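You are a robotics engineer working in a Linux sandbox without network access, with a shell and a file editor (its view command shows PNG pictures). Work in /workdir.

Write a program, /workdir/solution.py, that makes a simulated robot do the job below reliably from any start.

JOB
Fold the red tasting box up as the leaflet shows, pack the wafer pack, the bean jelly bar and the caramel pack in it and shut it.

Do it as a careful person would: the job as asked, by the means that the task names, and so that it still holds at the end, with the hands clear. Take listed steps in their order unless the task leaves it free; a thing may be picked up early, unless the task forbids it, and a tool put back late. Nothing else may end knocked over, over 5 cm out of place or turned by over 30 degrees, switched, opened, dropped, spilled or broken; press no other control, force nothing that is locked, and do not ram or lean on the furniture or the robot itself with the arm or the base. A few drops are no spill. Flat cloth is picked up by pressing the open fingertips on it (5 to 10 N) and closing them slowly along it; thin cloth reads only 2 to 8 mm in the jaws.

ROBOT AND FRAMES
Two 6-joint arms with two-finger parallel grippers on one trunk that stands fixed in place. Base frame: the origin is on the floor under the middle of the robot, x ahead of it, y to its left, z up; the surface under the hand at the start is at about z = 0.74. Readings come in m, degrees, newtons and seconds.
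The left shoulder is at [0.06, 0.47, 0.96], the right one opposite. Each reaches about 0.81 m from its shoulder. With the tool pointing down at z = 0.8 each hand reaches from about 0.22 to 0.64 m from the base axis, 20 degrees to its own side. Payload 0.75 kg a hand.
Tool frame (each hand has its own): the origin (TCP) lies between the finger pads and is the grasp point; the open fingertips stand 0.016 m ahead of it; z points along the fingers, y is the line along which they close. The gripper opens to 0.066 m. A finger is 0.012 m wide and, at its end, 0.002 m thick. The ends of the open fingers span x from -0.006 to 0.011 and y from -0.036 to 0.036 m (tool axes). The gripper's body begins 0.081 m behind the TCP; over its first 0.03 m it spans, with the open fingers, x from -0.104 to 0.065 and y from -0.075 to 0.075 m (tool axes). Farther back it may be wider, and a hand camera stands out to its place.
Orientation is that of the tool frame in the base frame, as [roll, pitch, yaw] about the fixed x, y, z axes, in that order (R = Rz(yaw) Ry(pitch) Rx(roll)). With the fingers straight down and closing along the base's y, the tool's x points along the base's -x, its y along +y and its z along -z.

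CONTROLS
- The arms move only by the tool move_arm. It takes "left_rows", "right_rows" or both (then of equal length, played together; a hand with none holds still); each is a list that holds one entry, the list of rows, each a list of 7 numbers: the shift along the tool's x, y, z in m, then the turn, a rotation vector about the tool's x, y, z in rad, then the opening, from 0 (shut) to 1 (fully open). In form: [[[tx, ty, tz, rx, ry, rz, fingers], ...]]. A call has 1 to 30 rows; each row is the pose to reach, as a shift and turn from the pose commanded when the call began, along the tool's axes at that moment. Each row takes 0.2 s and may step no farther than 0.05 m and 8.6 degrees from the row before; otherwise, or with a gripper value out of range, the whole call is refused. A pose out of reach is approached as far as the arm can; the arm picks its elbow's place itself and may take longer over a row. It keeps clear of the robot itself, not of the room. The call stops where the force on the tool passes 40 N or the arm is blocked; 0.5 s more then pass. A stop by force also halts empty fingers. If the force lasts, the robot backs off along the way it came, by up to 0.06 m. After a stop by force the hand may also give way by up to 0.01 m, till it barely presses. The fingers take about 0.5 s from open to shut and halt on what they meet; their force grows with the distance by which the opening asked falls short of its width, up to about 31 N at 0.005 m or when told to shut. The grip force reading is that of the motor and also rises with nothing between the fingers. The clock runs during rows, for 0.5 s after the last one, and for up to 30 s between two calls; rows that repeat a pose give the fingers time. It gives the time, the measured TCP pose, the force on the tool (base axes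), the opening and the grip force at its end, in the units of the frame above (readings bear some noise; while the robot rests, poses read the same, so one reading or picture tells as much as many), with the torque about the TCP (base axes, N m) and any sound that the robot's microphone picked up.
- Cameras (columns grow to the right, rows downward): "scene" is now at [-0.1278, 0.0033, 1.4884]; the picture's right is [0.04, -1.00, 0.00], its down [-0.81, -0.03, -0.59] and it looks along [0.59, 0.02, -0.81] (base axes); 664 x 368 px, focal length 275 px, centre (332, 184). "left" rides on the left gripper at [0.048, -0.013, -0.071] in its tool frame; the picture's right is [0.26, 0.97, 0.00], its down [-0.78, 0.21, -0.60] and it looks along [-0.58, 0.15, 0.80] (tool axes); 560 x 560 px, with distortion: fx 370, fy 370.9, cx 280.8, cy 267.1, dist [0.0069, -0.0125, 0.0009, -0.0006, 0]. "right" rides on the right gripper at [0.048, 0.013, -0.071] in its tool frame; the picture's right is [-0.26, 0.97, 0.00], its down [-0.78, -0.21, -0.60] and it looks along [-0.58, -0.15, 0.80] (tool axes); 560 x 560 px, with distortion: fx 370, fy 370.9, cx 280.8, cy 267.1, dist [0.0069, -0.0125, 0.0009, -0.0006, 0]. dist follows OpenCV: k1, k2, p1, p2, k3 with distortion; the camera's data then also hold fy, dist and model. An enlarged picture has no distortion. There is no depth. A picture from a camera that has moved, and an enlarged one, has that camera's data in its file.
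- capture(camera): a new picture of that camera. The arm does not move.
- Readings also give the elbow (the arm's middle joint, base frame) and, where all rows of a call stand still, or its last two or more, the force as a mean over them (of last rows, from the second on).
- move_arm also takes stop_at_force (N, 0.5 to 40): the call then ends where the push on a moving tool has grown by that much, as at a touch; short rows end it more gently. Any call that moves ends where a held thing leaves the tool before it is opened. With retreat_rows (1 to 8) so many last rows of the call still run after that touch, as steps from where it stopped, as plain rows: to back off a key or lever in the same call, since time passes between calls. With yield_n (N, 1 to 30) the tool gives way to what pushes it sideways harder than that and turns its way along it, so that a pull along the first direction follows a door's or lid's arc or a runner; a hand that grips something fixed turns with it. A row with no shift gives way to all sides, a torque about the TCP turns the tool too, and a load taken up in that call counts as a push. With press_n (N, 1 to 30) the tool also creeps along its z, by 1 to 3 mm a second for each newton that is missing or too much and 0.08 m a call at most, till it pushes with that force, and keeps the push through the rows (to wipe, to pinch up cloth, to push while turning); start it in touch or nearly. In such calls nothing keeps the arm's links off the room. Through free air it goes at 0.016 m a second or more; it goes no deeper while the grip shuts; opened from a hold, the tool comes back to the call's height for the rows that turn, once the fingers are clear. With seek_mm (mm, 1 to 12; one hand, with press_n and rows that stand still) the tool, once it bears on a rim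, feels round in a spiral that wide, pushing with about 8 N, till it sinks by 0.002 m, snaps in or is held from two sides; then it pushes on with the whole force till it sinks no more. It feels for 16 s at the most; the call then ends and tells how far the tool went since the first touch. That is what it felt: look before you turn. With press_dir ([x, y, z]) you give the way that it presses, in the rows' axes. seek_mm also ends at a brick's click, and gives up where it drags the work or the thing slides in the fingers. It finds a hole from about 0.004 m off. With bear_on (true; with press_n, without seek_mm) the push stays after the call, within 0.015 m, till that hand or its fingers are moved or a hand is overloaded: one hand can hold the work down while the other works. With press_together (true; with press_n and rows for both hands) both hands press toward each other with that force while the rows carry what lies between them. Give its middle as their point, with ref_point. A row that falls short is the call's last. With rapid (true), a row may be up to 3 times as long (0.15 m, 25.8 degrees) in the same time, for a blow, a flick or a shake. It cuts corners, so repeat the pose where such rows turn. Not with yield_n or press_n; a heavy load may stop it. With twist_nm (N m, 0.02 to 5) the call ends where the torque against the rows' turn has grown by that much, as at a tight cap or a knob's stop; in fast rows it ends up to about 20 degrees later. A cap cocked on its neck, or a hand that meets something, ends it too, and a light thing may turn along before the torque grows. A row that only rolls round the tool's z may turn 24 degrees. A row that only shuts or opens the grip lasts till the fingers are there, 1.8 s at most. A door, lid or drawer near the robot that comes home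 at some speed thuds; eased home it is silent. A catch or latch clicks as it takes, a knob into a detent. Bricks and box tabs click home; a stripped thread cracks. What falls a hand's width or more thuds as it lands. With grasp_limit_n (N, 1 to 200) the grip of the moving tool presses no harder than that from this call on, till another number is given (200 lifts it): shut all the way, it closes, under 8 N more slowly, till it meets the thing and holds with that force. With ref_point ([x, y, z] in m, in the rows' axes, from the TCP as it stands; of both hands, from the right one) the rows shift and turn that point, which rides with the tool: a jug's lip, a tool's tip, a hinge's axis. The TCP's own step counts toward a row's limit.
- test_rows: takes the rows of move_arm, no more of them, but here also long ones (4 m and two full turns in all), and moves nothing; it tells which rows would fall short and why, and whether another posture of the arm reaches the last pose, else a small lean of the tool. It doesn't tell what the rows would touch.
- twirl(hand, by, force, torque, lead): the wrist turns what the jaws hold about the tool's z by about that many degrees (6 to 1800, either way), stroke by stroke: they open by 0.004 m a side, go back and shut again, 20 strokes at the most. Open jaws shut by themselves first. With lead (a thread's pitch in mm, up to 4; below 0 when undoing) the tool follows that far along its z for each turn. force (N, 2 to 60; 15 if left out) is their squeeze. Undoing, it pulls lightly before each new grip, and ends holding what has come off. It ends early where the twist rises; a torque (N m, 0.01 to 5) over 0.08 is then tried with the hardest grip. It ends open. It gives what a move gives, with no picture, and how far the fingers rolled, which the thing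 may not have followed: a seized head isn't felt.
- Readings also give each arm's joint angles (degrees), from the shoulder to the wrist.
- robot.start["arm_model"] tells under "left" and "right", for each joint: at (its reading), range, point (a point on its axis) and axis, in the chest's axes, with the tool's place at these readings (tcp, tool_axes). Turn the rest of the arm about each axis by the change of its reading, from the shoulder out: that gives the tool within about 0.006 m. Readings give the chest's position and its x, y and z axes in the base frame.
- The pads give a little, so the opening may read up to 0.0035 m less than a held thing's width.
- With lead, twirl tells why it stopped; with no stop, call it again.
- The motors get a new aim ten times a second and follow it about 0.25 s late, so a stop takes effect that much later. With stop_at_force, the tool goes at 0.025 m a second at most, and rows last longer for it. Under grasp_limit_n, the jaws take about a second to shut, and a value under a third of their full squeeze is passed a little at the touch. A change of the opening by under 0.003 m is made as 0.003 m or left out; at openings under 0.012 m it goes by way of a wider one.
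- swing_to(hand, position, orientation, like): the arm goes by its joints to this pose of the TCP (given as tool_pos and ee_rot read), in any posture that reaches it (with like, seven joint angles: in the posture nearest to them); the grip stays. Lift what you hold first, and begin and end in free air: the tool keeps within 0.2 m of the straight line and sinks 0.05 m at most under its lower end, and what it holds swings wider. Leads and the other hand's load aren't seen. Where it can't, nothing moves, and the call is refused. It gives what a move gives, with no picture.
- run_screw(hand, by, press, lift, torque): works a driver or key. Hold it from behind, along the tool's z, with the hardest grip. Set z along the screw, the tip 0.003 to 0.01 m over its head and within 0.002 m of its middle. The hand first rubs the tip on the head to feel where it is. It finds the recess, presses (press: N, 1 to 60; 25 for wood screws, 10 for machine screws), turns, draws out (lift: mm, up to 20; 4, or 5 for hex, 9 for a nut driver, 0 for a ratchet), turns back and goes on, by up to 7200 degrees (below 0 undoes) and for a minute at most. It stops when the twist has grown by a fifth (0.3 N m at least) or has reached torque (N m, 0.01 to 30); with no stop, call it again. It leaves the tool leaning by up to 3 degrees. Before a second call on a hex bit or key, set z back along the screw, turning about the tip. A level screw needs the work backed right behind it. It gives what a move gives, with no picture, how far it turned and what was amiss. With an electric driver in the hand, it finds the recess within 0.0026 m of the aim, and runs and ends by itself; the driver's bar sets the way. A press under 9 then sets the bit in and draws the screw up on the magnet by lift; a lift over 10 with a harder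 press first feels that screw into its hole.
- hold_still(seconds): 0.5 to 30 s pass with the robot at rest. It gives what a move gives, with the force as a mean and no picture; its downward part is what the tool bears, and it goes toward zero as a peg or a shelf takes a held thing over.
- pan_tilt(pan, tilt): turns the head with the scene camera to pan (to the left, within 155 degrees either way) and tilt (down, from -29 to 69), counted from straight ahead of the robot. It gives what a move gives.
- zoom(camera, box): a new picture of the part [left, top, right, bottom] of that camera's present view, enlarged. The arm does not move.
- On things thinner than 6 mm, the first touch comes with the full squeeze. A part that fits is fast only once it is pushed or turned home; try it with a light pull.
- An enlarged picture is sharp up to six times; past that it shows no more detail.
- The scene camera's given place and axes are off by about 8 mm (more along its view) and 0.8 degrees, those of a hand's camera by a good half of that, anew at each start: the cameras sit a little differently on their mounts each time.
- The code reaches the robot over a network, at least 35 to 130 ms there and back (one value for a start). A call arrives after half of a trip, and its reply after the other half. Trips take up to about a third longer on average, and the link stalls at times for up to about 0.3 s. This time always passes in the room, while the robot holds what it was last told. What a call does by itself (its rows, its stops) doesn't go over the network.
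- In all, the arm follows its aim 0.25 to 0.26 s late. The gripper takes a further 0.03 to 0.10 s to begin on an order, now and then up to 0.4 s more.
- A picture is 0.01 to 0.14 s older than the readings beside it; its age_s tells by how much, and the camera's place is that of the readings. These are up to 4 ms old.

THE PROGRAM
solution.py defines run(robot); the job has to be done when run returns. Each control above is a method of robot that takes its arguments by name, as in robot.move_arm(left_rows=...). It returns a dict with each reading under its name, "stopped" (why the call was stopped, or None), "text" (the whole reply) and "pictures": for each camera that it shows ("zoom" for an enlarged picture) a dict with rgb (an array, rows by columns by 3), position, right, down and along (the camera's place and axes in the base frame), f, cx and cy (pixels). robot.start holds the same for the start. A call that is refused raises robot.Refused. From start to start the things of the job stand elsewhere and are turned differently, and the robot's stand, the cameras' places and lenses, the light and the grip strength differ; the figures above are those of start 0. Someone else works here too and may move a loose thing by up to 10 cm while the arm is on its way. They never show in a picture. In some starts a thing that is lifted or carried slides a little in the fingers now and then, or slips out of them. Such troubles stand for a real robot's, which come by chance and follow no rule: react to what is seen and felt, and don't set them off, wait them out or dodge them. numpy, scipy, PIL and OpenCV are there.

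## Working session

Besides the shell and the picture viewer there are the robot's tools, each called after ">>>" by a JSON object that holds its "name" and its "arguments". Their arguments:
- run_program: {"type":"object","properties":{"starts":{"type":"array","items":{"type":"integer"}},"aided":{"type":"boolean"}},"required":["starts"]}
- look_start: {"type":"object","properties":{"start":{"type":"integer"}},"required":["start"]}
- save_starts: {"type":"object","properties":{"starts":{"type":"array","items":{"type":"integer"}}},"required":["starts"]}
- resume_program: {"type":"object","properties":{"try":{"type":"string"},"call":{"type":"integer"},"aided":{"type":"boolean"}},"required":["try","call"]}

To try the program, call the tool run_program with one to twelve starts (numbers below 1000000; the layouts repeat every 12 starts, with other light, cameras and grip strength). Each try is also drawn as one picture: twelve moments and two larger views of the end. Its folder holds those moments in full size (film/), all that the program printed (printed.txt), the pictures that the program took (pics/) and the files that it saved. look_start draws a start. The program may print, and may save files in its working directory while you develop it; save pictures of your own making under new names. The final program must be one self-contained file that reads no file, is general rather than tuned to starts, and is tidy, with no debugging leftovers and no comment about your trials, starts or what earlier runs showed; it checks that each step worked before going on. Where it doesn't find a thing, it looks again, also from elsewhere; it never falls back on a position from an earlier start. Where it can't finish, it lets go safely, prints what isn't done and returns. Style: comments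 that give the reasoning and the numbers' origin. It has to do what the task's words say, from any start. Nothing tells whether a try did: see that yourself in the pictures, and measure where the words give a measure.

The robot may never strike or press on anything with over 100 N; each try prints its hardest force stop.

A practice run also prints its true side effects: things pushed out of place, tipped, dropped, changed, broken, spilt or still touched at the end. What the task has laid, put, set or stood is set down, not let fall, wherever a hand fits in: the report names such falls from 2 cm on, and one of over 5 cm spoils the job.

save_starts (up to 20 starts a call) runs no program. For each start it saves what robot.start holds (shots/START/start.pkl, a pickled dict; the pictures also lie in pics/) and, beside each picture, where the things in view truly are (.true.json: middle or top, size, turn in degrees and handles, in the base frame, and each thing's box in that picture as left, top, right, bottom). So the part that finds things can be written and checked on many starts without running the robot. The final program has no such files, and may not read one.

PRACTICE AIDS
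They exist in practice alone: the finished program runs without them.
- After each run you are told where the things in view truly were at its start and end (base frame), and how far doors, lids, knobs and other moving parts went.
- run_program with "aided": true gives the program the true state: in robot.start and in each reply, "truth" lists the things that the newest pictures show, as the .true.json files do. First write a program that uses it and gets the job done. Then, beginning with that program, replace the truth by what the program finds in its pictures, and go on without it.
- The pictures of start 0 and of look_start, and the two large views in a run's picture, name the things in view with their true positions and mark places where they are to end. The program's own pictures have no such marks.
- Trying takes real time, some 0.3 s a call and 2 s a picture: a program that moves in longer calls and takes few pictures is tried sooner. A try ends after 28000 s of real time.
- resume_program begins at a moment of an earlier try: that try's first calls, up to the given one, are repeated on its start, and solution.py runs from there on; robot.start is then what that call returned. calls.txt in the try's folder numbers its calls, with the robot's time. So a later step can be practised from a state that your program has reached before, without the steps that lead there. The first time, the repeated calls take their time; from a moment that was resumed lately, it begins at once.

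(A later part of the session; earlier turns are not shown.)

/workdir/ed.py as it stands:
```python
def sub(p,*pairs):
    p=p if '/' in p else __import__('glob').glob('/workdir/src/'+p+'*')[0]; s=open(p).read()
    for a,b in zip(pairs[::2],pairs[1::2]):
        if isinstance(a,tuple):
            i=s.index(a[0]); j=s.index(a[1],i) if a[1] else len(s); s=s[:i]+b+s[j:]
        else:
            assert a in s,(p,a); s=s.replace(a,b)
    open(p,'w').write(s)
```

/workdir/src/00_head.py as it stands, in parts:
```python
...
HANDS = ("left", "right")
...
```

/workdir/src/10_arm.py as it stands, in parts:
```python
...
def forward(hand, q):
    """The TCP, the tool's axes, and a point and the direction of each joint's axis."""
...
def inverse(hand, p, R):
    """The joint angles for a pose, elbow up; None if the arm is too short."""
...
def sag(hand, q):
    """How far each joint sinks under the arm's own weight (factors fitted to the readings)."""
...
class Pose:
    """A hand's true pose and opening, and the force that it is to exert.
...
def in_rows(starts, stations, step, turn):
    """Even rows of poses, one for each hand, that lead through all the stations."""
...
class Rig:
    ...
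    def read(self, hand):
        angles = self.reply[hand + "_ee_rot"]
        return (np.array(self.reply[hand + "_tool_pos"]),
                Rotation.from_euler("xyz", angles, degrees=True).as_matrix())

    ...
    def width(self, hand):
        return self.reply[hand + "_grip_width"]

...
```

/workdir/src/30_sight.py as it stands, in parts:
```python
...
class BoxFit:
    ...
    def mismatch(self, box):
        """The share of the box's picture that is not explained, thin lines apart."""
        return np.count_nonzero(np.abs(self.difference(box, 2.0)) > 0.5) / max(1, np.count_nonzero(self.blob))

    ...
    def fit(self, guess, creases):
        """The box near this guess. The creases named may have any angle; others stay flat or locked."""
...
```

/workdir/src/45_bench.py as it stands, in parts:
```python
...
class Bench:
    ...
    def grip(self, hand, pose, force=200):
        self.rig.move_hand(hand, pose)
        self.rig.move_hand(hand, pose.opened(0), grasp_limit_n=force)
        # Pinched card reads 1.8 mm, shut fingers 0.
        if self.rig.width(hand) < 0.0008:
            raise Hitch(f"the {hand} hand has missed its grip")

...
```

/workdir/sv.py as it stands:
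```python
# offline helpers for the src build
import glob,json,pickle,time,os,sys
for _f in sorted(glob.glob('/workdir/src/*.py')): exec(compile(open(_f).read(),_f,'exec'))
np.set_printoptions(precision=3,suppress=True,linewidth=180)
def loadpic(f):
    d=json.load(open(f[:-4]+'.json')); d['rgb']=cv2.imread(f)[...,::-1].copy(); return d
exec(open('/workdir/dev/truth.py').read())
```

```bash
cd /workdir; sed -n 378,458p runs/073_start235/log.txt | cut -c1-200
```

```text
cpu 4
== raise_front ()
329 swing<enter L e-1,1,-1 w19.9 g0.0 F11 | 375,15,0.7 
330 swing<enter R e-1,0,-1 w35.1 g0.2 F10 | 375,15,0.8 
331 send<enter L e-3,1,0 w19.9 g0.0 F3 R e0,-1,0 w45.0 g0.0 F4 | 375,15,0.8 
332 window<has_moved | 375,15,0.8 
333 send<press L e-5,2,-1 w19.6 g0.0 F29 | 375,14,0.9 
334 send<braced L e-4,2,-1 w19.6 g0.0 F39 R e1,0,2 w47.2 g7.6 F23 | 375,14,0.8 
335 send<braced L e-4,2,-1 w19.5 g0.1 F32 R e1,-1,-1 w47.3 g7.1 F27 | 375,14,0.8 fr=2 rim=11 in=10
336 send<braced L e-4,2,-1 w19.5 g0.1 F32 R e1,-3,-2 w47.3 g6.7 F27 | 375,14,0.7 rim=14 in=14
337 wait<prise | 376,14,0.7 fr=-0 rim=16 in=15
338 send<braced L e-3,2,-1 w19.4 g0.0 F32 R e0,1,1 w45.0 g0.0 F11 | 376,14,0.7 rim=3 in=1
339 send<braced L e-3,2,-1 w19.4 g0.1 F34 R e0,-1,3 w46.5 g4.6 F19 | 376,14,0.7 
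340 send<braced L e-3,2,-1 w19.4 g0.0 F36 R e2,-2,-1 w13.3 g0.1 F13 | 377,14,0.9 N=87 nf=88 ff=87 fr=74 rim=61 in=20
341 wait<sweep | 377,14,0.8 fr=75 in=19
342 send<braced L e-2,2,-1 w19.2 g0.0 F35 R e0,1,-1 w39.9 g0.0 F6 | 377,14,0.8 nf=87 ff=87 fr=40 rim=33 in=8
343 send<unpress L e1,0,-1 w19.9 g0.1 F6 | 380,12,1.0 fr=39
344 send<park L e2,-1,-1 w19.9 g0.1 F12 | 380,12,1.0 
345 swing<park L e0,0,2 w19.9 g0.0 F8 | 380,12,1.0 
346 send<park R e0,2,2 w39.9 g0.0 F11 | 380,12,1.0 
347 swing<park R e0,0,1 w39.9 g0.0 F7 | 380,12,0.9 
348 window<zoom | 380,12,0.9 
## 348 raise_fron>384,14,1.4 fr=38 rim=22 in=19 ERR rim-11 in+12
cpu 7
== roll_front ()
349 swing<enter L e-2,1,-1 w19.9 g0.0 F11 | 380,12,1.0 
350 swing<enter R e-1,-1,-1 w39.9 g0.0 F5 | 380,12,1.0 
351 send<enter L e-4,2,0 w19.9 g0.1 F4 R e0,-1,0 w61.4 g0.0 F7 | 380,12,1.0 
352 window<has_moved | 380,12,1.0 
353 send<press L e-4,3,-1 w19.6 g0.1 F25 | 381,11,0.9 
354 send<roll_front R e0,1,-1 w34.6 g2.0 F11 | 381,11,0.9 N=90 F=91 nf=91 ff=92 fr=90 rim=98 in=59
355 send<roll_front L e-2,1,0 w19.9 g0.1 F12 | 381,1,0.7 nf=90 ff=90 fr=88 rim=96 in=53
356 send<roll_front R e1,-4,-7 w31.5 g30.8 F3 | 382,3,1.1 fr=86 rim=24 in=116
357 send<roll_front L e-1,-1,-1 w19.8 g0.0 F26 | 383,3,1.0 rim=22 in=118
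358 send<release R e-2,0,1 w66.0 g0.1 F6 | 383,2,1.1 F=89 nf=87 ff=87 fr=50 rim=41 in=61
359 send<unpress L e5,-1,-2 w19.9 g0.0 F6 | 384,2,1.1 
360 send<park L e4,-1,1 w19.9 g0.0 F12 | 384,2,1.1 
361 swing<park L e0,0,1 w19.9 g0.0 F9 | 384,2,1.1 
362 send<park R e0,3,0 w66.0 g0.1 F15 | 384,2,1.1 
363 swing<park R e0,0,1 w66.0 g0.0 F7 | 384,2,1.2 
364 window<zoom | 384,2,1.2 
## 364 roll_front>388,4,1.6 fr=48 rim=48 in=55 ERR nf-4 rim+7 in-5
cpu 7
== shift ((0.376, 0.015, 0),)
365 swing<enter L e-2,-1,-1 w19.9 g0.1 F14 | 384,2,1.1 
366 send<enter L e-1,-3,-1 w40.3 g0.0 F5 | 384,2,1.1 
367 window<has_moved | 384,2,1.1 
368 send<grip L e-1,-1,1 w40.3 g0.0 F4 | 384,2,1.1 
369 send<grip L e-2,-1,0 w1.8 g33.1 F5 | 382,2,1.0 N=89
370 send<shift L e2,1,1 w1.8 g32.8 F16 | 374,16,0.1 
371 send<shift L e0,1,1 w1.8 g32.4 F11 | 373,16,0.2 
372 send<release L e-1,1,1 w34.8 g0.1 F5 | 373,16,0.2 
373 send<park L e1,0,3 w34.8 g0.0 F14 | 373,16,0.2 
374 swing<park L e0,0,1 w34.8 g0.0 F8 | 372,16,0.0 
375 window<zoom | 372,16,0.0 
## 375 shift>376,18,0.5  ERR nf-4 rim+5
cpu 1
== roll_front ()
376 swing<enter L e-1,1,-1 w34.8 g0.1 F12 | 372,16,0.2 
377 swing<enter R e0,-1,-1 w66.0 g0.1 F4 | 372,16,0.3 
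378 send<enter L e0,2,-2 w20.2 g0.0 F4 R e0,1,-1 w43.0 g0.1 F9 | 372,16,0.3 
379 window<has_moved | 372,16,0.3 
380 send<press L e0,1,-1 w20.2 g0.1 F20 | 372,16,0.3 
381 send<roll_front R e-3,6,-1 w33.9 g0.8 F5 | 372,16,0.0 nf=89 ff=89 fr=87 rim=61 in=91 stopped: stopped in row 23 (right hand): the held thing left the tool; the commanded pose is now the measured o
382 send<roll_front R e-3,7,1 w34.1 g1.4 F6 | 372,16,0.0 in=87
383 send<roll_front L e6,-7,12 w20.2 g0.0 F5 | 372,15,-0.0 
384 send<roll_front R e10,-6,-1 w8.1 g32.7 F11 | 385,16,0.1 fr=90 rim=70 in=110 bk=2
385 send<roll_front L e3,-4,2 w20.0 g0.1 F3 | 385,15,0.1 nb=81
386 send<roll_front R e3,-7,-4 w10.4 g32.5 F23 | 378,9,-0.2 nb=74 rim=68 in=111 bk=-1
387 send<roll_front R e6,-2,9 w8.2 g33.0 F15 | 382,16,-0.0 rim=78 in=103 bk=3 lid=2
388 send<roll_front R e1,-6,-4 w10.7 g32.9 F25 | 376,10,0.2 rim=74 in=106 bk=-1 lid=-0
389 send<roll_front R e6,0,11 w8.2 g33.5 F15 | 381,18,0.4 rim=81 in=100 bk=5 lid=1 heard: click, click
390 send<roll_front R e1,-2,1 w8.2 g33.4 F18 | 376,15,0.2 bk=1
391 send<release R e3,0,14 w26.3 g0.1 F6 | 376,14,0.3 rim=80 in=99 bk=-0
392 send<unpress L e8,-8,25 w20.2 g0.1 F7 | 376,14,0.3 
393 send<park L e8,-5,24 w20.2 g0.0 F12 | 376,14,0.3 
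394 swing<park L e0,0,1 w20.2 g0.0 F8 | 376,14,0.3 
395 send<park R e4,1,14 w26.3 g0.1 F13 | 376,14,0.3 
396 swing<park R e1,-1,1 w26.3 g0.2 F7 | 377,14,0.3 
397 window<zoom | 377,14,0.3 
## 397 roll_front>380,17,0.6  ERR nb+12
```

```bash
cd /workdir; cat mk2; cat dev/spy.py 2>/dev/null | head -90
```

```text
#!/usr/bin/env python3
"""mk2 final | mk2 [stages=a-b] [resume=RUN:CALL] [extra.py ...]"""
import sys,glob,pickle,py_compile
a=sys.argv[1:]; src=''.join(open(f).read() for f in sorted(glob.glob('/workdir/src/*.py')))
if a!=['final']:
    src+=''.join(open('/workdir/dev/'+f).read() for f in ['truth.py','spy.py'])
    for x in a:
        if x.startswith('stages='): src+=f"ONLY={tuple(map(int,x[7:].split('-')))}\n"
        elif x.startswith('resume='):
            run,n=x[7:].split(':'); M=pickle.load(open(glob.glob(f'/workdir/runs/{run}*')[0]+'/marks.pkl','rb'))
            src+=f"RESUME={dict(M[int(n)],n=int(n))}\n"
        else: src+=open('/workdir/dev/'+x).read()
open('/workdir/solution.py','w').write(src); py_compile.compile('/workdir/solution.py',doraise=True); print(src.count('\n'),'lines')
# ---- development logging (not part of the final program)
import pickle,sys,time
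class SPY: off=None; n=0; truth={}; box=None; lines=[]; marks={}; notes=[]; moved=[]; log=[]
def _absorb(r):
    T=r.get('truth')
    if not T: return
    old=SPY.box; SPY.box=true_box(T,SPY.box)
    for t in T:
        if t['name'] in PACKS or t['name']=='red tasting box': SPY.truth[t['name']]=t
def _packs():
    return ' '.join(f"{n[:2]}{t['centre'][0]*1000:.0f},{t['centre'][1]*1000:.0f},{t['centre'][2]*1000-740:.0f},{t['yaw']:.0f}"+(f"t{t['tilt']}" if t.get('tilt',0)>3 else '') for n,t in SPY.truth.items() if n in PACKS)
def note(*a):
    s=' '.join(map(str,a)); SPY.lines.append('## '+s); SPY.notes.append(s)
_call=Rig.call
def _spied(rig,control,**k):
    f=sys._getframe(1); names=[]
    while f and f.f_code.co_name not in('attempt','run'):
        if f.f_code.co_name not in('move','move_hand','call','_spied'): names.append(f.f_code.co_name)
        f=f.f_back
    try: r=_call(rig,control,**k)
    finally: SPY.n+=1
    old,oldp=SPY.box,_packs(); _absorb(r); s=f"{SPY.n} {'<'.join(names[:2])}"
    for h in HANDS:
        if h+'_rows' in k or k.get('hand')==h:
            a=rig.arms[h]; p,R=true_pose(h,rig.joints(h),a.errors); e=np.round((p-a.goal.p)*1000).astype(int)
            s+=f" {h[0].upper()} e{e[0]},{e[1]},{e[2]} w{rig.width(h)*1000:.1f} g{rig.grip_force(h):.1f} F{np.linalg.norm(rig.reply[h+'_contact_force']):.0f}"
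    if SPY.box:
        if old: s+=' | '+brief(SPY.box,old,0.7)
        if _packs()!=oldp: s+=' | '+_packs()
    for key in('stopped','heard'):
        if r.get(key): s+=f' {key}: {r[key]}'
    for key in r:
        if 'reach' in key: s+=f' {key}: {r[key]}'
    SPY.lines.append(s); SPY.log.append((SPY.n,control,{h:a.goal.__dict__ for h,a in rig.arms.items()},{a:b for a,b in r.items() if a not in('pictures','text')}))
    return r
Rig.call=_spied
_look=Bench.look
def _looked(b):
    old=b.box; t=time.process_time(); _look(b); t=time.process_time()-t; s=f'{SPY.n} {getattr(b,"last","")}>{brief(b.box,old,4)}'
    if SPY.box:
        e=b.box.place-SPY.box.place
        if SPY.off is None: SPY.off=e; s+=f' off {e[0]*1000:+.1f},{e[1]*1000:+.1f},{e[2]:+.1f}'
        e=e-SPY.off; bad=[f'{SHORT[n]}{b.box[n]-SPY.box[n]:+.0f}' for n in CREASES if abs(b.box[n]-SPY.box[n])>3.5]
        if np.hypot(*e[:2])>0.002 or abs(e[2])>0.7: bad.append(f'{e[0]*1000:+.1f},{e[1]*1000:+.1f},{e[2]:+.1f}')
        if bad: s+=' ERR '+' '.join(bad)
    note(s); SPY.lines.append(f'cpu {t:.0f}')
    SPY.marks[SPY.n]=dict(place=b.box.place.tolist(),angles={k:float(v) for k,v in b.box.angles.items()},errors={h:a.errors.tolist() for h,a in b.rig.arms.items()},eye=b.eye.error.tolist(),clicks=b.rig.clicks)
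Bench.look=_looked
_attempt=Bench.attempt
def _attempted(b,step,*a):
    b.last=step.__name__[:10]; SPY.lines.append(f'== {step.__name__} {a}'); _attempt(b,step,*a)
Bench.attempt=_attempted
RESUME=None; ONLY=None
_set_up=set_up
def set_up(rig):
    _absorb(rig.robot.start)
    if not RESUME: return _set_up(rig)
    SPY.n=RESUME['n']; rig.clicks=RESUME['clicks']
    for h in HANDS: rig.arms[h].errors=np.array(RESUME['errors'][h])
    rig.restart()
    for h in HANDS: rig.swing(h,Pose(PARKING[h]+0.005*Z,tool(-Z,Y),0))
    eye=Eye.__new__(Eye); eye.rig,eye.pattern,eye.error=rig,Pattern(),np.array(RESUME['eye']); eye.whole=View(rig.call('capture',camera='scene')['pictures']['scene'])
    b=Bench(rig,eye,Box(*RESUME['place'],RESUME['angles'])); b.look(); return b
_run=run
def run(robot):
    if ONLY:
        for i,k in enumerate(list(STAGES)):
            if not ONLY[0]<=i<=ONLY[1]: del STAGES[k]
    try: _run(robot)
    finally:
        from collections import Counter
        C=Counter(re.findall(r'(?m)^== (\w+)','\n'.join(SPY.lines))); N=dict(fold_side=6,fold_ear=4,overbend_wing=2,put_in=3,shift=4)
        print('extra:',{k:v for k,v in C.items() if v>N.get(k,1)})
        open('log.txt','w').write('\n'.join(SPY.lines)); pickle.dump(SPY.marks,open('marks.pkl','wb')); pickle.dump(SPY.log,open('log.pkl','wb'))
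```

```bash
cd /workdir; cat > t235.py <<'E'
exec(open('sv.py').read())
L=pickle.load(open('runs/073_start235/log.pkl','rb'))
for n,c,g,r in L:
    if 380<=n<=385:
        print(n,c,[ (h[0],np.array(r[h+'_tool_pos'])*1000,np.round(r[h+'_contact_force'])) for h in HANDS if h+'_tool_pos' in r], r.get('stopped'), r.get('t'))
        if n==381: print({k:v for k,v in r.items() if 'left' not in k and 'right' not in k and k!='truth'})
E
python3 t235.py; sed -n 380,386p runs/073_start235/calls.txt | cut -c1-300; grep -h 'stopped' runs/06*/log.txt runs/07*/log.txt | sed 's/^[0-9]* //' | awk '{print $1}' | sort | uniq -c
```

```text
380 move_arm [('l', array([370.9,  81.5, 760.5]), array([ 4., -5., 19.])), ('r', array([ 377.5, -134.3,  816.8]), array([-5., -4.,  5.]))] None 702.6
381 move_arm [('l', array([370.8,  82. , 760.8]), array([-0.,  0.,  4.])), ('r', array([372.7, -56.1, 766.4]), array([3., 4., 1.]))] stopped in row 23 (right hand): the held thing left the tool; the commanded pose is now the measured one 708.5
{'stopped': 'stopped in row 23 (right hand): the held thing left the tool; the commanded pose is now the measured one', 't': 708.5, 'chest position': [-0.0001, -0.0001, 0.9601], 'chest axes': [[1.0, 0.0, 0.0001], [0.0, 1.0, 0.0], [-0.0001, 0.0, 1.0]], 'head pan, tilt': [5.4, 54.4]}
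382 move_arm [('l', array([370.8,  81.7, 760.9]), array([-0.,  1.,  2.])), ('r', array([372.7, -54.6, 768. ]), array([-3., -4., -3.]))] None 709.4
383 move_arm [('l', array([377.5,  73.5, 773.6]), array([-1.,  0., -5.])), ('r', array([372.4, -55. , 768.2]), array([-2., -4., -2.]))] None 710.2
384 move_arm [('l', array([377.6,  72.9, 774.3]), array([-1., -1., -6.])), ('r', array([385.1, -65.9, 766.6]), array([7., 9., 0.]))] None 711.4
385 move_arm [('l', array([374.2,  76.6, 763.9]), array([ 0., -2.,  3.])), ('r', array([385.1, -66. , 766.6]), array([6., 8., 0.]))] None 712.2
380 702.6 s move_arm
381 708.5 s move_arm
382 709.4 s move_arm
383 710.2 s move_arm
384 711.4 s move_arm
385 712.2 s move_arm
386 713.8 s move_arm
      8 send<grip
      4 send<put_in
      7 send<roll_front
      1 send<set_down
      4 send<shut
```

```bash
cd /workdir; grep -h -A7 'stopped' runs/06[1-9]*/log.txt runs/07*/log.txt | grep -v '^cpu\|^==\|^##\|window' | sed 's/ | .*stopped: stopped/ STOP/; s/ | .*//; s/; the commanded.*//' | cut -c1-130 | head -150
```

```text
189 send<grip L e3,-16,12 w63.4 g1.1 F6 STOP in row 1 (left hand): the force on the tool passed its limit at 40 N (the readings ar
190 send<withdraw L e5,1,8 w66.0 g0.0 F5
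191 send<park L e4,0,8 w66.0 g0.0 F10
192 swing<park L e0,0,1 w66.0 g0.0 F7
--
212 send<put_in R e41,-126,27 w26.0 g0.1 F2 STOP in row 12 (right hand): the held thing left the tool
213 send<withdraw R e4,4,13 w33.8 g0.1 F5
214 send<park R e3,3,11 w33.8 g0.0 F11
215 swing<park R e0,-1,1 w33.8 g0.1 F7
--
243 send<put_in R e2,1,0 w29.4 g0.0 F11 STOP in row 12 (right hand): the held thing left the tool
244 send<withdraw R e1,3,17 w37.3 g0.1 F8
245 send<park R e0,2,14 w37.3 g0.0 F18
246 swing<park R e0,0,1 w37.3 g0.0 F7
--
381 send<roll_front R e2,-5,0 w8.3 g32.9 F5 STOP in row 2 (left hand): the force on the tool passed its limit at 40 N (the reading
382 send<withdraw L e10,-9,27 w28.0 g0.1 F12
383 send<park L e5,-5,27 w28.0 g0.0 F12
384 swing<park L e0,0,1 w28.0 g0.0 F6
385 send<withdraw R e1,7,11 w18.8 g2.1 F6
386 send<park R e-2,5,8 w19.2 g3.2 F14
387 swing<park R e0,0,1 w19.3 g3.9 F7
--
384 send<roll_front R e2,9,51 w58.3 g0.2 F7 STOP in row 13 (right hand): the force on the tool passed its limit at 40 N (the readi
385 send<withdraw L e11,-9,28 w28.1 g0.0 F12
386 send<park L e6,-6,28 w28.1 g0.1 F12
387 swing<park L e0,1,1 w28.1 g0.0 F8
388 send<withdraw R e5,4,11 w66.0 g0.0 F12
389 send<park R e4,4,10 w66.0 g0.1 F12
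390 swing<park R e0,1,1 w66.0 g0.1 F7
--
408 send<roll_front R e-2,5,48 w58.3 g0.7 F8 STOP in row 13 (right hand): the force on the tool passed its limit at 40 N (the read
409 send<withdraw L e12,-10,28 w28.4 g0.1 F12
410 send<park L e6,-6,26 w28.4 g0.1 F12
411 swing<park L e0,0,1 w28.4 g0.0 F8
412 send<withdraw R e1,4,12 w66.0 g0.0 F11
413 send<park R e1,4,12 w66.0 g0.1 F11
414 swing<park R e0,1,1 w66.0 g0.0 F8
--
432 send<roll_front R e-3,5,48 w60.4 g0.6 F6 STOP in row 13 (right hand): the force on the tool passed its limit at 40 N (the read
433 send<withdraw L e11,-9,29 w27.9 g0.0 F12
434 send<park L e6,-5,26 w27.9 g0.0 F11
435 swing<park L e0,0,1 w27.9 g0.1 F8
436 send<withdraw R e1,1,11 w66.0 g0.0 F12
437 send<park R e0,2,11 w66.0 g0.0 F11
438 swing<park R e0,0,1 w66.0 g0.0 F8
--
456 send<roll_front R e-1,4,47 w60.4 g0.2 F7 STOP in row 13 (right hand): the force on the tool passed its limit at 40 N (the read
457 send<withdraw L e11,-10,29 w27.9 g0.0 F12
458 send<park L e7,-7,26 w27.9 g0.0 F12
459 swing<park L e0,0,1 w27.9 g0.0 F8
460 send<withdraw R e1,4,10 w66.0 g0.1 F13
461 send<park R e1,1,10 w66.0 g0.0 F10
462 swing<park R e1,0,1 w66.0 g0.1 F7
--
469 send<roll_front R e-1,8,49 w58.3 g0.0 F8 STOP in row 13 (right hand): the force on the tool passed its limit at 40 N (the read
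470 send<withdraw L e14,-8,28 w28.4 g0.1 F12
471 send<park L e7,-3,25 w28.4 g0.1 F11
472 swing<park L e0,0,1 w28.4 g0.1 F7
473 send<withdraw R e2,4,12 w66.0 g0.1 F12
474 send<park R e1,4,10 w66.0 g0.1 F11
475 swing<park R e0,1,1 w66.0 g0.1 F7
--
539 send<grip R e13,4,43 w65.7 g0.0 F4 STOP in row 1 (right hand): the force on the tool passed its limit at 46 N (the readings ar
540 send<withdraw R e1,0,10 w65.8 g0.1 F5
541 send<park R e-1,0,8 w65.8 g0.1 F6
542 swing<park R e1,1,1 w65.8 g0.1 F7
--
558 send<grip R e12,4,41 w65.8 g0.0 F6 STOP in row 1 (right hand): the force on the tool passed its limit at 53 N (the readings ar
559 send<withdraw R e3,0,9 w65.8 g0.1 F4
560 send<park R e0,0,7 w65.8 g0.1 F6
561 swing<park R e1,0,1 w65.8 g0.0 F7
--
577 send<grip R e9,3,40 w65.8 g0.4 F5 STOP in row 1 (right hand): the force on the tool passed its limit at 40 N (the readings are
578 send<withdraw R e3,0,10 w65.8 g0.0 F5
579 send<park R e0,1,9 w65.8 g0.0 F5
580 swing<park R e0,0,1 w65.8 g0.1 F8
--
596 send<grip R e11,3,40 w65.8 g0.1 F4 STOP in row 1 (right hand): the force on the tool passed its limit at 54 N (the readings ar
597 send<withdraw R e1,2,9 w65.8 g0.3 F6
598 send<park R e-1,2,10 w65.8 g0.0 F5
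599 swing<park R e1,0,1 w65.8 g0.1 F7
--
615 send<grip R e15,5,40 w65.8 g0.0 F1 STOP in row 1 (right hand): the force on the tool passed its limit at 51 N (the readings ar
616 send<withdraw R e2,1,10 w65.8 g0.1 F5
617 send<park R e1,1,8 w65.8 g0.0 F5
618 swing<park R e1,0,1 w65.8 g0.0 F7
--
440 send<grip R e-1,-2,5 w65.7 g0.1 F8 STOP in row 1 (right hand): the force on the tool passed its limit at 40 N (the readings ar
441 send<withdraw R e7,4,19 w65.7 g0.0 F17
442 send<park R e-1,0,20 w65.7 g0.0 F5
443 swing<park R e0,0,1 w65.7 g0.1 F7
--
459 send<grip R e-1,1,5 w65.7 g0.1 F5 STOP in row 1 (right hand): the force on the tool passed its limit at 40 N (the readings are
460 send<withdraw R e5,3,19 w65.7 g0.2 F15
461 send<park R e0,2,22 w65.7 g0.1 F8
462 swing<park R e1,0,1 w65.7 g0.1 F7
--
511 send<set_down L e-1,-1,71 w27.0 g0.0 F10 STOP in row 1 (left hand): the held thing left the tool
512 send<withdraw L e0,-1,4 w35.0 g0.0 F6
513 send<withdraw L e1,-2,16 w35.0 g0.0 F5
514 send<park L e-1,0,17 w35.0 g0.2 F6
515 swing<park L e1,0,2 w35.0 g0.1 F8
--
644 send<shut R e2,13,31 w45.1 g0.1 F6 STOP in row 2 (right hand): the force on the tool passed its limit at 48 N (the readings ar
645 send<withdraw R e1,1,1 w53.3 g0.0 F6
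646 send<withdraw R e2,3,9 w53.3 g0.0 F12
647 send<park R e-1,1,9 w53.3 g0.1 F6
648 swing<park R e0,0,1 w53.3 g0.1 F7
649 send<withdraw L e10,-9,26 w57.9 g0.1 F6
650 send<withdraw L e10,-7,24 w57.9 g0.1 F12
651 send<park L e2,1,24 w57.9 g0.0 F6
--
682 send<shut R e2,12,31 w45.3 g0.3 F5 STOP in row 2 (right hand): the force on the tool passed its limit at 44 N (the readings ar
683 send<withdraw R e1,1,1 w53.3 g0.1 F5
684 send<withdraw R e3,2,10 w53.3 g0.1 F13
685 send<park R e-1,0,9 w53.3 g0.1 F5
686 swing<park R e1,0,1 w53.3 g0.1 F7
687 send<withdraw L e9,-10,24 w57.8 g0.2 F6
688 send<withdraw L e9,-8,23 w57.8 g0.0 F11
689 send<park L e1,-1,22 w57.8 g0.1 F7
--
709 send<shut R e2,12,31 w45.1 g0.0 F6 STOP in row 2 (right hand): the force on the tool passed its limit at 44 N (the readings ar
710 send<withdraw L e9,-11,24 w57.6 g0.0 F6
711 send<withdraw L e8,-9,23 w57.6 g0.1 F12
712 send<park L e1,-1,22 w57.6 g0.1 F5
713 swing<park L e0,0,1 w57.6 g0.1 F8
714 send<withdraw R e2,2,1 w65.9 g0.0 F7
715 send<withdraw R e3,3,9 w65.9 g0.1 F13
716 send<park R e-1,1,7 w65.9 g0.1 F5
--
736 send<shut R e1,12,31 w45.4 g0.1 F5 STOP in row 2 (right hand): the force on the tool passed its limit at 42 N (the readings ar
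737 send<withdraw R e1,1,1 w53.4 g0.1 F7
738 send<withdraw R e2,3,9 w53.4 g0.0 F13
739 send<park R e0,1,9 w53.4 g0.1 F6
740 swing<park R e0,0,1 w53.4 g0.0 F8
741 send<withdraw L e11,-9,23 w65.6 g0.3 F5
742 send<withdraw L e11,-6,23 w65.4 g0.1 F11
743 send<park L e5,1,21 w65.4 g0.2 F6
--
474 send<put_in R e-47,-230,3 w14.2 g0.0 F2 STOP in row 5 (right hand): the held thing left the tool
475 send<withdraw R e0,1,2 w22.6 g0.0 F5
476 send<withdraw R e2,2,5 w22.6 g0.0 F4
477 send<park R e1,2,6 w22.6 g0.1 F5
478 swing<park R e0,0,1 w22.6 g0.1 F8
--
452 send<put_in R e-33,-203,2 w12.0 g0.0 F4 STOP in row 6 (right hand): the held thing left the tool
453 send<withdraw R e2,1,2 w19.8 g0.1 F6
454 send<withdraw R e3,2,8 w19.8 g0.0 F5
455 send<park R e1,0,9 w19.8 g0.0 F5
```

```bash
cd /workdir; python3 - <<'E'
from ed import sub
sub('10','''        """Take the pose that is read as the one commanded, as the robot does after a stop."""
        self.command = Pose(*read, gap)
        self.q = inverse(self.hand, *read)
''','''        """Begin anew from the pose that is read."""
        self.command = self.staying(read, gap)
        self.q = inverse(self.hand, *read)
''','''    def restart(self, read, gap):''','''    def staying(self, read, gap):
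        """The command that keeps the arm where it is. A stop of either arm leaves both with it."""
        q = inverse(self.hand, *read)
        return Pose(*forward(self.hand, q - sag(self.hand, q))[:2], gap)

    def restart(self, read, gap):''',
'''            self.arms = saved
            raise
        while commands:
            # A row may step by 0.05 m and 8.6 degrees, with the advance for the load.
            commands = in_rows([self.arms[hand].command for hand in paths], commands, 0.048, 8.4)
            commands = commands[self.send(list(paths), commands[:30], options):]
''','''            self.arms = saved
            raise
        self.play(list(paths), commands, options)
''',
'''    def send(self, hands, commands, options):''','''    def play(self, hands, commands, options):
        while commands:
            # A row may step by 0.05 m and 8.6 degrees, with the advance for the load.
            commands = in_rows([self.arms[hand].command for hand in hands], commands, 0.048, 8.4)
            commands = commands[self.send(hands, commands[:30], options):]

    def send(self, hands, commands, options):''',
'''            # An open finger's load has ended, which the robot took for a lost grip.
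            for hand in hands:
                self.arms[hand].command = Pose(*self.read(hand), self.width(hand))
            return int(lost[1]) - 1
        if reply["stopped"]:
            self.restart(hands)
''','''            # An open finger's load has ended, which the robot took for a lost grip. The other
            # hand takes up its push again, and the rows go on.
            others = {hand: arm.command for hand, arm in self.arms.items() if hand not in hands}
            for hand, arm in self.arms.items():
                arm.command = arm.staying(self.read(hand), self.width(hand))
            for hand, command in others.items():
                self.play([hand], [[command]], {})
            return int(lost[1]) - 1
        if reply["stopped"]:
            self.restart()
''',
'''        except Hitch:
            self.restart([hand])
            raise''','''        except Hitch:
            self.restart()
            raise''')
sub('30','''        if fit.mismatch(blank) > 0.05:
''','''        # The camera is not calibrated yet, and may show the blank some per cent too large or small.
        if fit.mismatch(blank) > 0.2:
''')
E
cat src/60_pack.py
```

```text
# ---------------------------------------------------------------- packing

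# The packs lie side by side with their lengths along v. Each is lowered where the fingers
# have room and then slid over; the jelly bar so pushes the wafer pack on toward the wall.
# name: u where it is lowered and u where it is let go, in mm
SLOTS = {"wafer pack": (-35, -43), "bean jelly bar": (20, -7), "caramel pack": (43, 43)}
GRIP_DEPTH = 0.009      # the wedge-shaped fingers take up less room the less deep they reach
GRIP_FORCE = 4.5        # soft food keeps a dent from 7 N on
# Around these spots on either side of the box, a hand has room for any grip.
OPEN_TABLE = {"left": np.array([0.43, 0.44, TABLE]), "right": np.array([0.48, -0.21, TABLE])}


def pack_grip(pack, end, lean, roll=0, gap=0.0):
    """The hand across the pack's middle. It leans toward the end that its camera is at, and rolls sideways."""
    camera, up = end * pack.R[:, 0], pack.R[:, 2]
    R = turned(camera, roll) @ leaning(camera, lean, up)
    return Pose.with_tip(pack.middle + (pack.size[2] / 2 - GRIP_DEPTH) * up, R, gap)


def obstacles_near(pack, box, view, name):
    """Points on all that a hand could meet at this pack: the box, the other packs and the table's bounds."""
    def grid(*spans):
        return np.mgrid[spans].reshape(3, -1).T + TABLE * Z

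    wall = grid(np.s_[0.1:0.9:0.02], np.s_[ROOM_WALL:0.7:0.01], np.s_[0:0.36:0.02])
    # The other gift set's cover is clear and hard to see, and the leaflet leans back
    # somewhere along the far side. All the room that either may take is kept out of.
    gift_set = grid(np.s_[0.25:0.72:0.01], np.s_[-0.355:-0.5:-0.008], np.s_[0.01:0.08:0.02])
    leaflet = grid(np.s_[0.62:0.66:0.01], np.s_[-0.14:0.36:0.01], np.s_[0:0.3:0.015])
    leaflet[:, 0] += 0.6 * (leaflet[:, 2] - TABLE)
    others = [view.on_plane(pixels[::7], pack.middle[2] + pack.size[2] / 2)
              for other in PACKS if other != name for _, pixels in sighted(view, other)]
    points = np.vstack([box.surface(), wall, gift_set, leaflet, *others])
    return points[np.linalg.norm(points - pack.middle, axis=1) < 0.35]


def intrusion(pose, points):
    """How many mm the deepest of these points is inside the hand: a wedge of fingers, then the body."""
    x, y, behind = ((points - pose.tip()) @ pose.R * [1, 1, -1] / MM).T
    jaw = pose.gap / 2 / MM
    return np.min([np.interp(behind, (0, 51, 84, 85), (6, 22, 29, 65)) - x,
                   np.interp(behind, (0, 51, 96, 97), (6, 22, 40, 118)) + x,
                   np.interp(behind, (0, 51, 87, 88), (jaw + 2.5, jaw + 27, jaw + 28, 76)) - np.abs(y),
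                   behind], axis=0).max()


def conflict(arm, pose, obstacles):
    """By how many mm a pose is too near an obstacle, or by how many degrees out of the arm's range."""
    return max(0, intrusion(pose, obstacles) + 4) + arm.strain(pose)


def choose_grip(arm, pack, obstacles):
    """The squarest and widest grip that is in reach and clear of the obstacles."""
    facing = pack.R[:, 0] @ unit((SHOULDER[arm.hand] - pack.middle) * [1, 1, 0])

    def cost(choice):
        end, lean, roll, gap = choice
        pose = pack_grip(pack, *choice)
        tilt = np.degrees(np.arccos(np.clip(-pose.R[2, 2], -1, 1)))
        return 3 * conflict(arm, pose, obstacles) + 0.2 * tilt + 1.5 * abs(roll) - gap / MM - 5 * end * facing

    # The wrist cannot turn its camera away from the shoulder. Rolled by over 12 degrees,
    # one finger would miss the pack.
    return min(product([end for end in (-1, 1) if end * facing > -0.35], range(0, 46, 5), range(-12, 13, 4),
                       pack.size[1] + np.array([0.02, 0.014, 0.009])), key=cost)


def choose_touch(arm, pack, obstacles):
    """Where on the pack's top, and how leaning, both fingertips have the most room."""
    homeward = unit((SHOULDER[arm.hand] - pack.middle) * [1, 1, 0])
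    touches = [(Pose.with_tip(pack.middle + pack.R @ [along, 0, pack.size[2] / 2] + 0.006 * np.sin(np.radians(lean)) * Z,
                              leaning(turned(Z, heading) @ homeward, lean), 0.014), lean, heading, along)
               for lean in range(0, 46, 9) for heading in range(-90, 91, 15)
               for along in np.linspace(-1, 1, 5) * (pack.size[0] / 2 - 0.02)]

    def cost(touch):
        pose, lean, heading, along = touch
        room = max(0, intrusion(pose, obstacles) + 12)
        return 3 * conflict(arm, pose, obstacles) + room + 0.2 * lean + 0.02 * abs(heading) + 0.1 * abs(along) / MM

    return min(touches, key=cost)[0]


def is_packed(bench, name):
    """Whether the pack's wrapper shows inside the walls, and clear of where the wings come down."""
    view, box = bench.eye.box_view, bench.box
    length, width, height = PACKS[name][0]
    mask = ndimage.binary_opening(pack_colour(view, name), iterations=1)
    points = view.on_plane(np.argwhere(mask)[:, ::-1], TABLE + (2 * HALF_CARD + height) * MM)
    u, v, _ = ((points - box.p) @ box.R / MM).T
    near = (np.abs(u) < 110) & (np.abs(v) < 100)
    pixel = np.linalg.norm(view.p - box.p) / view.f[0] / MM
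    if np.count_nonzero(near) * pixel ** 2 < 0.15 * length * width:
        return False
    return np.percentile(np.abs(u[near]), 99) < 88 and np.percentile(np.abs(v[near]), 99) < 80


def is_holding(rig, hand, pack):
    return abs(rig.width(hand) - pack.size[1]) < 0.008 and rig.grip_force(hand) > 1


def set_down(rig, hand, pack, *path):
    """Take a held pack along these poses till it bears, and let go with the jaws barely open."""
    rig.move_hand(hand, *path, path[-1].pushing(-1.5 * Z), step=0.01)
    free = path[-1].opened(pack.size[1] + 0.006)
    rig.move_hand(hand, free, free.moved(0.02 * Z), free.moved(0.08 * Z), step=0.015)


def route(bench, hand, held, lowered):
    """From the grip to above the slot, 20 mm over the walls and round the far side of the raised lid."""
    box = bench.box
    points = [(150, 330, 115), (150, 60, 115)] if (held.p - box.p) @ box.R[:, 1] > 0.11 else []
    lifted = held.moved(0.075 * Z)
    onward = [*(replace(lowered, p=box.at(*point)) for point in points), lowered.moved(0.07 * Z)]
    return [held.moved(0.03 * Z), lifted, bench.rig.halfway(hand, lifted, onward[0]), *onward]


def come_over(bench, hand, name, seen, pose, up):
    """Bring the hand to 20 mm over a pose, and see that the pack is still where it was seen."""
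    rig = bench.rig
    rig.swing(hand, rig.overhead(hand, pose.moved(0.06 * up), 0.89))
    rig.move_hand(hand, pose.moved(0.06 * up), pose.moved(0.02 * up))
    if bench.eye.has_moved(seen, lambda view: pack_colour(view, name)):
        raise Hitch(f"the {name} has been moved")
    rig.settle(hand)


def pull_clear(bench, hand, touch, way):
    """Slide a pack by up to 90 mm under the fingertips, which grip it better than the table does."""
    end = touch.moved(unit(way) * min(0.09, np.linalg.norm(way)))
    bench.press(hand, touch, 4.5)
    bench.rig.move_hand(hand, end.pushing(1.5 * unit(way) - 4.5 * Z), step=0.01)
    bench.unpress(hand)


def put_in(bench, name):
    """Set a pack down in its slot; or, where the fingers have no room to grip it, only pull it clear."""
    rig, box = bench.rig, bench.box
    pack = bench.eye.find_pack(name, name in bench.fallen)
    seen = bench.eye.zoom(pack.middle, 0.2)
    hand = nearer_hand(pack.middle)
    arm, obstacles = rig.arms[hand], obstacles_near(pack, box, seen, name)
    end, lean, roll, gap = choose_grip(arm, pack, obstacles)
    cramped = lean > 30 or conflict(arm, pack_grip(pack, end, lean, 0, pack.size[1] + 0.014), obstacles) > 2
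    on_table = pack.R[2, 2] > 0.98 and np.any(np.abs((pack.middle - box.p) @ box.R)[:2] > [0.1, 0.09])
    to_open = (OPEN_TABLE[hand] - pack.middle) * [1, 1, 0]
    # A grip that has failed before may have met something that is not known.
    if (cramped or name in bench.fallen) and on_table and np.linalg.norm(to_open) > 0.05:
        touch = choose_touch(arm, pack, obstacles)
        come_over(bench, hand, name, seen, touch, Z)
        pull_clear(bench, hand, touch, to_open)
        bench.fallen.discard(name)
        return
    grip = pack_grip(pack, end, lean, roll, gap)
    lowered, slid = (pack_grip(Pack(box.at(u, 3, HALF_CARD + pack.size[2] / 2 / MM), box.R @ turned(Z, 90),
                                    pack.size), 1 if hand == "left" else -1, lean) for u in SLOTS[name])
    way = route(bench, hand, grip.opened(0), lowered)
    come_over(bench, hand, name, seen, grip, pack.R[:, 2])
    try:
        bench.grip(hand, grip, GRIP_FORCE)
        for path, step in ((way[:1], 0.01), (way[1:], 0.025)):
            if not is_holding(rig, hand, pack):
                raise Hitch(f"the {name} is not square in the fingers")
            rig.move_hand(hand, *path, step=step)
        if not is_holding(rig, hand, pack):
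            raise Hitch(f"the {name} has slipped out")
        bench.check_unmoved()
        rig.settle(hand)
        set_down(rig, hand, pack, way[-1], lowered.moved(0.004 * Z), slid.moved(0.004 * Z), slid)
        bench.fallen.discard(name)
    except Hitch:
        if is_holding(rig, hand, pack):
            # It goes back to where it came from, by the way it came.
            nearest = np.argmin([np.linalg.norm(pose.p - rig.pose(hand).p) for pose in way])
            rig.move_hand(hand, *way[nearest::-1])
            set_down(rig, hand, pack, grip.opened(0))
        else:
            bench.fallen.add(name)
        raise
```

```bash
cd /workdir; n=$(grep -n '## .* raise_back' runs/073_start226/log.txt | cut -d: -f1); tail -n +$n runs/073_start226/log.txt | grep -v 'park\|window\|^cpu\|from_above' | sed 's/; the commanded.*//; s/(the readings.*//' | cut -c1-210 | sed -n 22,110p
```

```text
490 send<grip R e-2,-1,-2 w33.9 g6.1 F3 | 382,14,0.7  | wa341,17,13,91 be309,-195,10,-19 ca532,384,9,26
491 send<put_in R e-1,0,-1 w33.9 g5.8 F8 | 382,14,0.7  | wa341,17,13,91 be310,-194,41,-20 ca532,384,9,26
492 send<put_in R e1,1,-1 w33.9 g5.9 F5 | 382,14,0.8  | wa341,17,13,91 be404,19,82,90 ca532,384,9,26
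494 send<set_down R e2,-3,1 w33.8 g5.9 F8 | 378,13,0.4  | wa332,17,13,90 be378,15,14,90 ca532,384,9,26
495 send<set_down R e-1,-2,3 w39.8 g0.0 F6 | 377,13,0.6  | wa324,17,13,89 be377,14,13,90 ca532,384,9,26
## 498 put_in>375,14,0.7 
== put_in ('caramel pack',)
502 swing<come_over L e-1,0,-1 w34.9 g0.1 F11 | 377,13,0.5 
503 send<come_over L e-1,-1,-1 w63.8 g0.0 F4 | 377,13,0.5 
505 send<grip L e-1,-1,0 w63.8 g0.1 F4 | 377,13,0.5 
506 send<grip L e0,-1,-1 w43.7 g4.8 F6 | 377,13,0.5  | wa324,17,13,89 be377,14,13,90 ca532,385,9,26
507 send<put_in L e0,-1,-1 w43.7 g5.0 F7 | 377,13,0.5  | wa324,17,13,89 be377,14,13,90 ca532,385,39,26
508 send<put_in L e104,133,16 w43.7 g5.0 F19 | 377,13,0.6  | wa324,17,13,89 be377,14,13,90 ca525,153,95,-90
509 send<put_in L e-1,-2,1 w43.7 g5.3 F25 | 377,13,0.5  | wa324,17,13,89 be377,14,13,90 ca420,18,79,-90
511 send<set_down L e-1,-1,71 w27.0 g0.0 F10 | 377,13,0.5  | wa324,17,13,89 be376,14,13,90 ca416,17,12,-91 stopped: stopped in row 1 (left hand): the held thing left the tool
512 send<withdraw L e0,-1,4 w35.0 g0.0 F6 | 377,13,0.5 
513 send<withdraw L e1,-2,16 w35.0 g0.0 F5 | 377,13,0.5 
## 516 put_in>375,14,0.8 
== put_in ('caramel pack',)
528 swing<come_over R e-2,0,-1 w65.8 g0.0 F21 | 377,13,0.5 
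529 send<come_over R e-2,0,0 w65.8 g0.1 F4 | 377,13,0.5 
531 send<grip R e-2,1,12 w65.9 g0.5 F19 | 377,13,0.5  | wa324,17,13,89 be376,14,13,90 ca416,18,12,-91
532 send<grip R e-4,6,11 w0.0 g23.0 F18 | 406,17,3.3 bk=38 | wa349,18,13,91 be406,18,13,93 ca445,24,12,-87
533 send<withdraw R e10,0,13 w65.4 g0.1 F11 | 389,12,1.1  | wa334,15,13,89 be389,13,13,91 ca430,18,12,-89
534 send<withdraw R e1,-3,-3 w65.9 g0.0 F6 | 387,10,0.4  | wa333,14,13,88 be387,11,13,90 ca429,16,12,-89
## 537 put_in>385,12,0.5 
== put_in ('caramel pack',)
549 swing<come_over R e-3,1,-1 w65.9 g0.1 F17 | 387,10,0.4 
550 send<come_over R e-2,0,-2 w65.9 g0.1 F3 | 387,10,0.4 
552 send<grip R e0,2,14 w65.9 g0.1 F25 | 388,11,0.3  | wa333,15,13,88 be388,13,13,90 ca430,17,12,-89
553 send<grip R e-1,9,14 w0.8 g1.0 F13 | 417,19,3.0  | wa360,20,13,91 be418,20,13,93 ca456,26,12,-87
554 send<withdraw R e11,2,15 w65.8 g0.0 F14 | 399,12,1.8  | wa343,14,13,90 be399,14,13,91 ca440,19,12,-88
555 send<withdraw R e1,0,2 w65.9 g0.1 F20 | 395,8,1.0  | wa340,11,13,89 be396,10,13,91 ca437,14,12,-89
## 558 put_in>394,10,1.3 
== put_in ('caramel pack',)
570 swing<come_over R e-3,0,-1 w65.9 g0.0 F19 | 395,8,1.0 
571 send<come_over R e-2,1,0 w65.9 g0.1 F4 | 395,8,1.0 
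573 send<grip R e0,3,15 w65.9 g0.1 F23 | 396,10,1.1  | wa341,13,13,89 be397,12,13,91 ca438,16,12,-89
574 send<grip R e-2,8,15 w0.0 g2.7 F13 | 423,16,2.9 bk=36 | wa363,17,13,91 be425,18,13,93 ca466,23,12,-87
575 send<withdraw R e10,1,16 w65.1 g0.2 F17 | 404,9,1.1  | wa347,12,13,90 be406,11,13,91 ca450,16,12,-88
576 send<withdraw R e3,-2,0 w65.8 g0.1 F18 | 401,6,-0.1  | wa344,10,13,89 be403,8,13,90 ca447,12,12,-89
## 579 put_in>399,8,0.1 in=8 ERR in-91
== put_in ('caramel pack',)
591 swing<come_over R e-3,1,-1 w65.8 g0.2 F18 | 401,6,-0.1 
592 send<come_over R e-2,0,-2 w52.6 g0.1 F9 | 401,6,-0.1 
594 send<grip R e-1,2,11 w53.1 g1.6 F24 | 403,9,0.3  | wa346,12,13,89 be405,11,13,90 ca449,15,12,-89
595 send<grip R e5,2,8 w30.2 g5.9 F10 | 403,9,0.3  | wa347,12,13,89 be406,11,13,90 ca459,16,12,-90
596 send<withdraw R e5,3,7 w65.8 g0.1 F8 | 405,9,0.7 F=88 | wa348,12,13,89 be397,11,13,91 ca472,16,12,-88
597 send<withdraw R e2,2,2 w65.9 g0.0 F24 | 404,8,0.3  | wa348,11,13,89 be395,9,13,89 ca471,15,12,-88
## 600 put_in>403,9,0.6  ERR in-88
== shut ()
601 swing<enter R e-1,-1,-1 w65.9 g0.0 F10 | 404,8,0.3 
602 swing<enter L e0,1,-1 w35.0 g0.0 F9 | 405,8,0.3 
603 send<enter L e-1,1,0 w49.9 g0.0 F5 R e0,-1,-2 w4.0 g0.1 F4 | 405,7,0.3 fl=70
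605 send<press R e0,-1,0 w2.2 g0.0 F17 | 405,7,0.4 
606 send<shut L e0,-2,2 w49.9 g0.5 F6 | 405,8,0.4 fb=90 bk=90 lid=60 | wa348,12,13,89 be395,9,13,89 ca471,15,12,-88
607 send<shut R e-1,2,3 w31.0 g0.3 F4 | 405,8,0.4 nb=90 ff=90 fr=90 lid=64 fl=74 | wa348,12,13,89 be395,10,13,89 ca471,15,12,-88
608 send<shut L e-2,0,-1 w49.9 g0.0 F12 | 405,8,0.4 
609 send<press L e0,0,-2 w49.9 g0.0 F14 | 405,9,0.4 
610 send<shut R e-1,3,4 w28.2 g0.3 F13 | 405,8,0.3 lid=65 fl=86
611 send<shut R e-1,3,3 w28.2 g0.6 F5 | 405,9,0.4 lid=67 fl=99
612 send<shut R e-2,3,3 w25.6 g1.0 F5 | 405,9,0.4 lid=69 fl=111
613 send<shut R e-2,3,4 w25.6 g1.0 F5 | 405,9,0.4 lid=74
614 send<shut R e-2,4,4 w25.8 g1.6 F5 | 405,9,0.3 lid=79 fl=109
615 send<shut R e0,5,11 w29.4 g1.6 F4 | 405,9,0.3 fl=94
616 send<shut R e1,9,16 w45.8 g2.0 F20 | 405,9,0.3  | wa348,12,13,89 be395,10,13,89 ca471,16,12,-88
617 send<shut R e2,11,27 w45.1 g0.6 F32 | 405,9,0.3 lid=81 fl=93
618 send<shut R e2,12,29 w45.4 g1.0 F38 | 405,9,0.4 bk=87 lid=82 fl=92
619 wait<shut | 406,10,0.3 fw=87 | wa349,13,13,89 be396,11,13,89 ca473,17,12,-88
620 send<unpress L e1,2,1 w49.9 g0.1 F6 | 406,10,0.3 
621 send<unpress R e-4,3,2 w45.1 g0.0 F5 | 403,3,-0.1 lid=81 | wa346,7,13,88 be393,5,13,89 ca470,10,12,-89
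## 626 shut>402,5,0.0 rim=88 bk=88 lid=80 fl=94 ERR F+5 rim+8 in-87
== shut ()
627 swing<enter R e0,-1,-1 w45.1 g0.1 F11 | 403,3,-0.2 
628 swing<enter L e-1,0,-1 w49.9 g0.1 F11 | 403,3,-0.1 
629 send<enter L e-1,1,0 w49.9 g0.1 F5 R e0,-1,0 w4.3 g0.2 F5 | 403,3,-0.1 
631 send<press R e-1,-1,0 w2.6 g0.0 F19 | 403,3,-0.1 ff=91 fr=90 fl=93
632 send<shut L e0,0,-1 w49.9 g0.0 F6 | 403,3,-0.1 lid=79
633 send<shut R e1,1,0 w28.6 g0.2 F5 | 403,4,-0.1 ff=90 fr=90 bk=85 lid=71 fl=75 | wa346,8,13,89 be393,5,13,89 ca470,11,12,-89
634 send<shut L e0,0,-1 w49.9 g0.1 F11 | 403,4,-0.1 
635 send<press L e0,1,-1 w49.9 g0.4 F17 | 403,4,-0.1 
636 send<shut R e1,1,1 w25.9 g0.2 F5 | 403,4,-0.0 fl=87 | wa346,8,13,88 be393,5,13,89 ca470,11,12,-89
637 send<shut R e-1,3,1 w25.9 g0.8 F5 | 403,4,-0.1 lid=73 fl=91
638 send<shut R e-2,4,2 w23.4 g0.7 F5 | 403,4,-0.1 lid=75 fl=107
639 send<shut R e-2,4,2 w23.4 g1.1 F5 | 403,5,-0.3 lid=78 fl=108 | wa346,8,13,88 be393,6,13,89 ca470,11,12,-89
640 send<shut R e-2,5,5 w23.7 g2.2 F6 | 402,5,-0.3 lid=81 fl=107 | wa346,9,13,88 be393,6,13,89 ca470,11,12,-89
641 send<shut R e0,6,11 w27.7 g2.0 F6 | 403,5,-0.2 fl=92 | wa346,9,13,89 be393,6,13,89 ca469,12,12,-89
642 send<shut R e1,11,16 w45.9 g2.3 F20 | 403,5,-0.3  | wa346,9,13,89 be393,6,13,89 ca469,12,12,-88
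643 send<shut R e2,12,27 w45.3 g0.2 F35 | 403,5,0.0  | wa346,9,13,89 be393,6,13,89 ca470,12,12,-88
```

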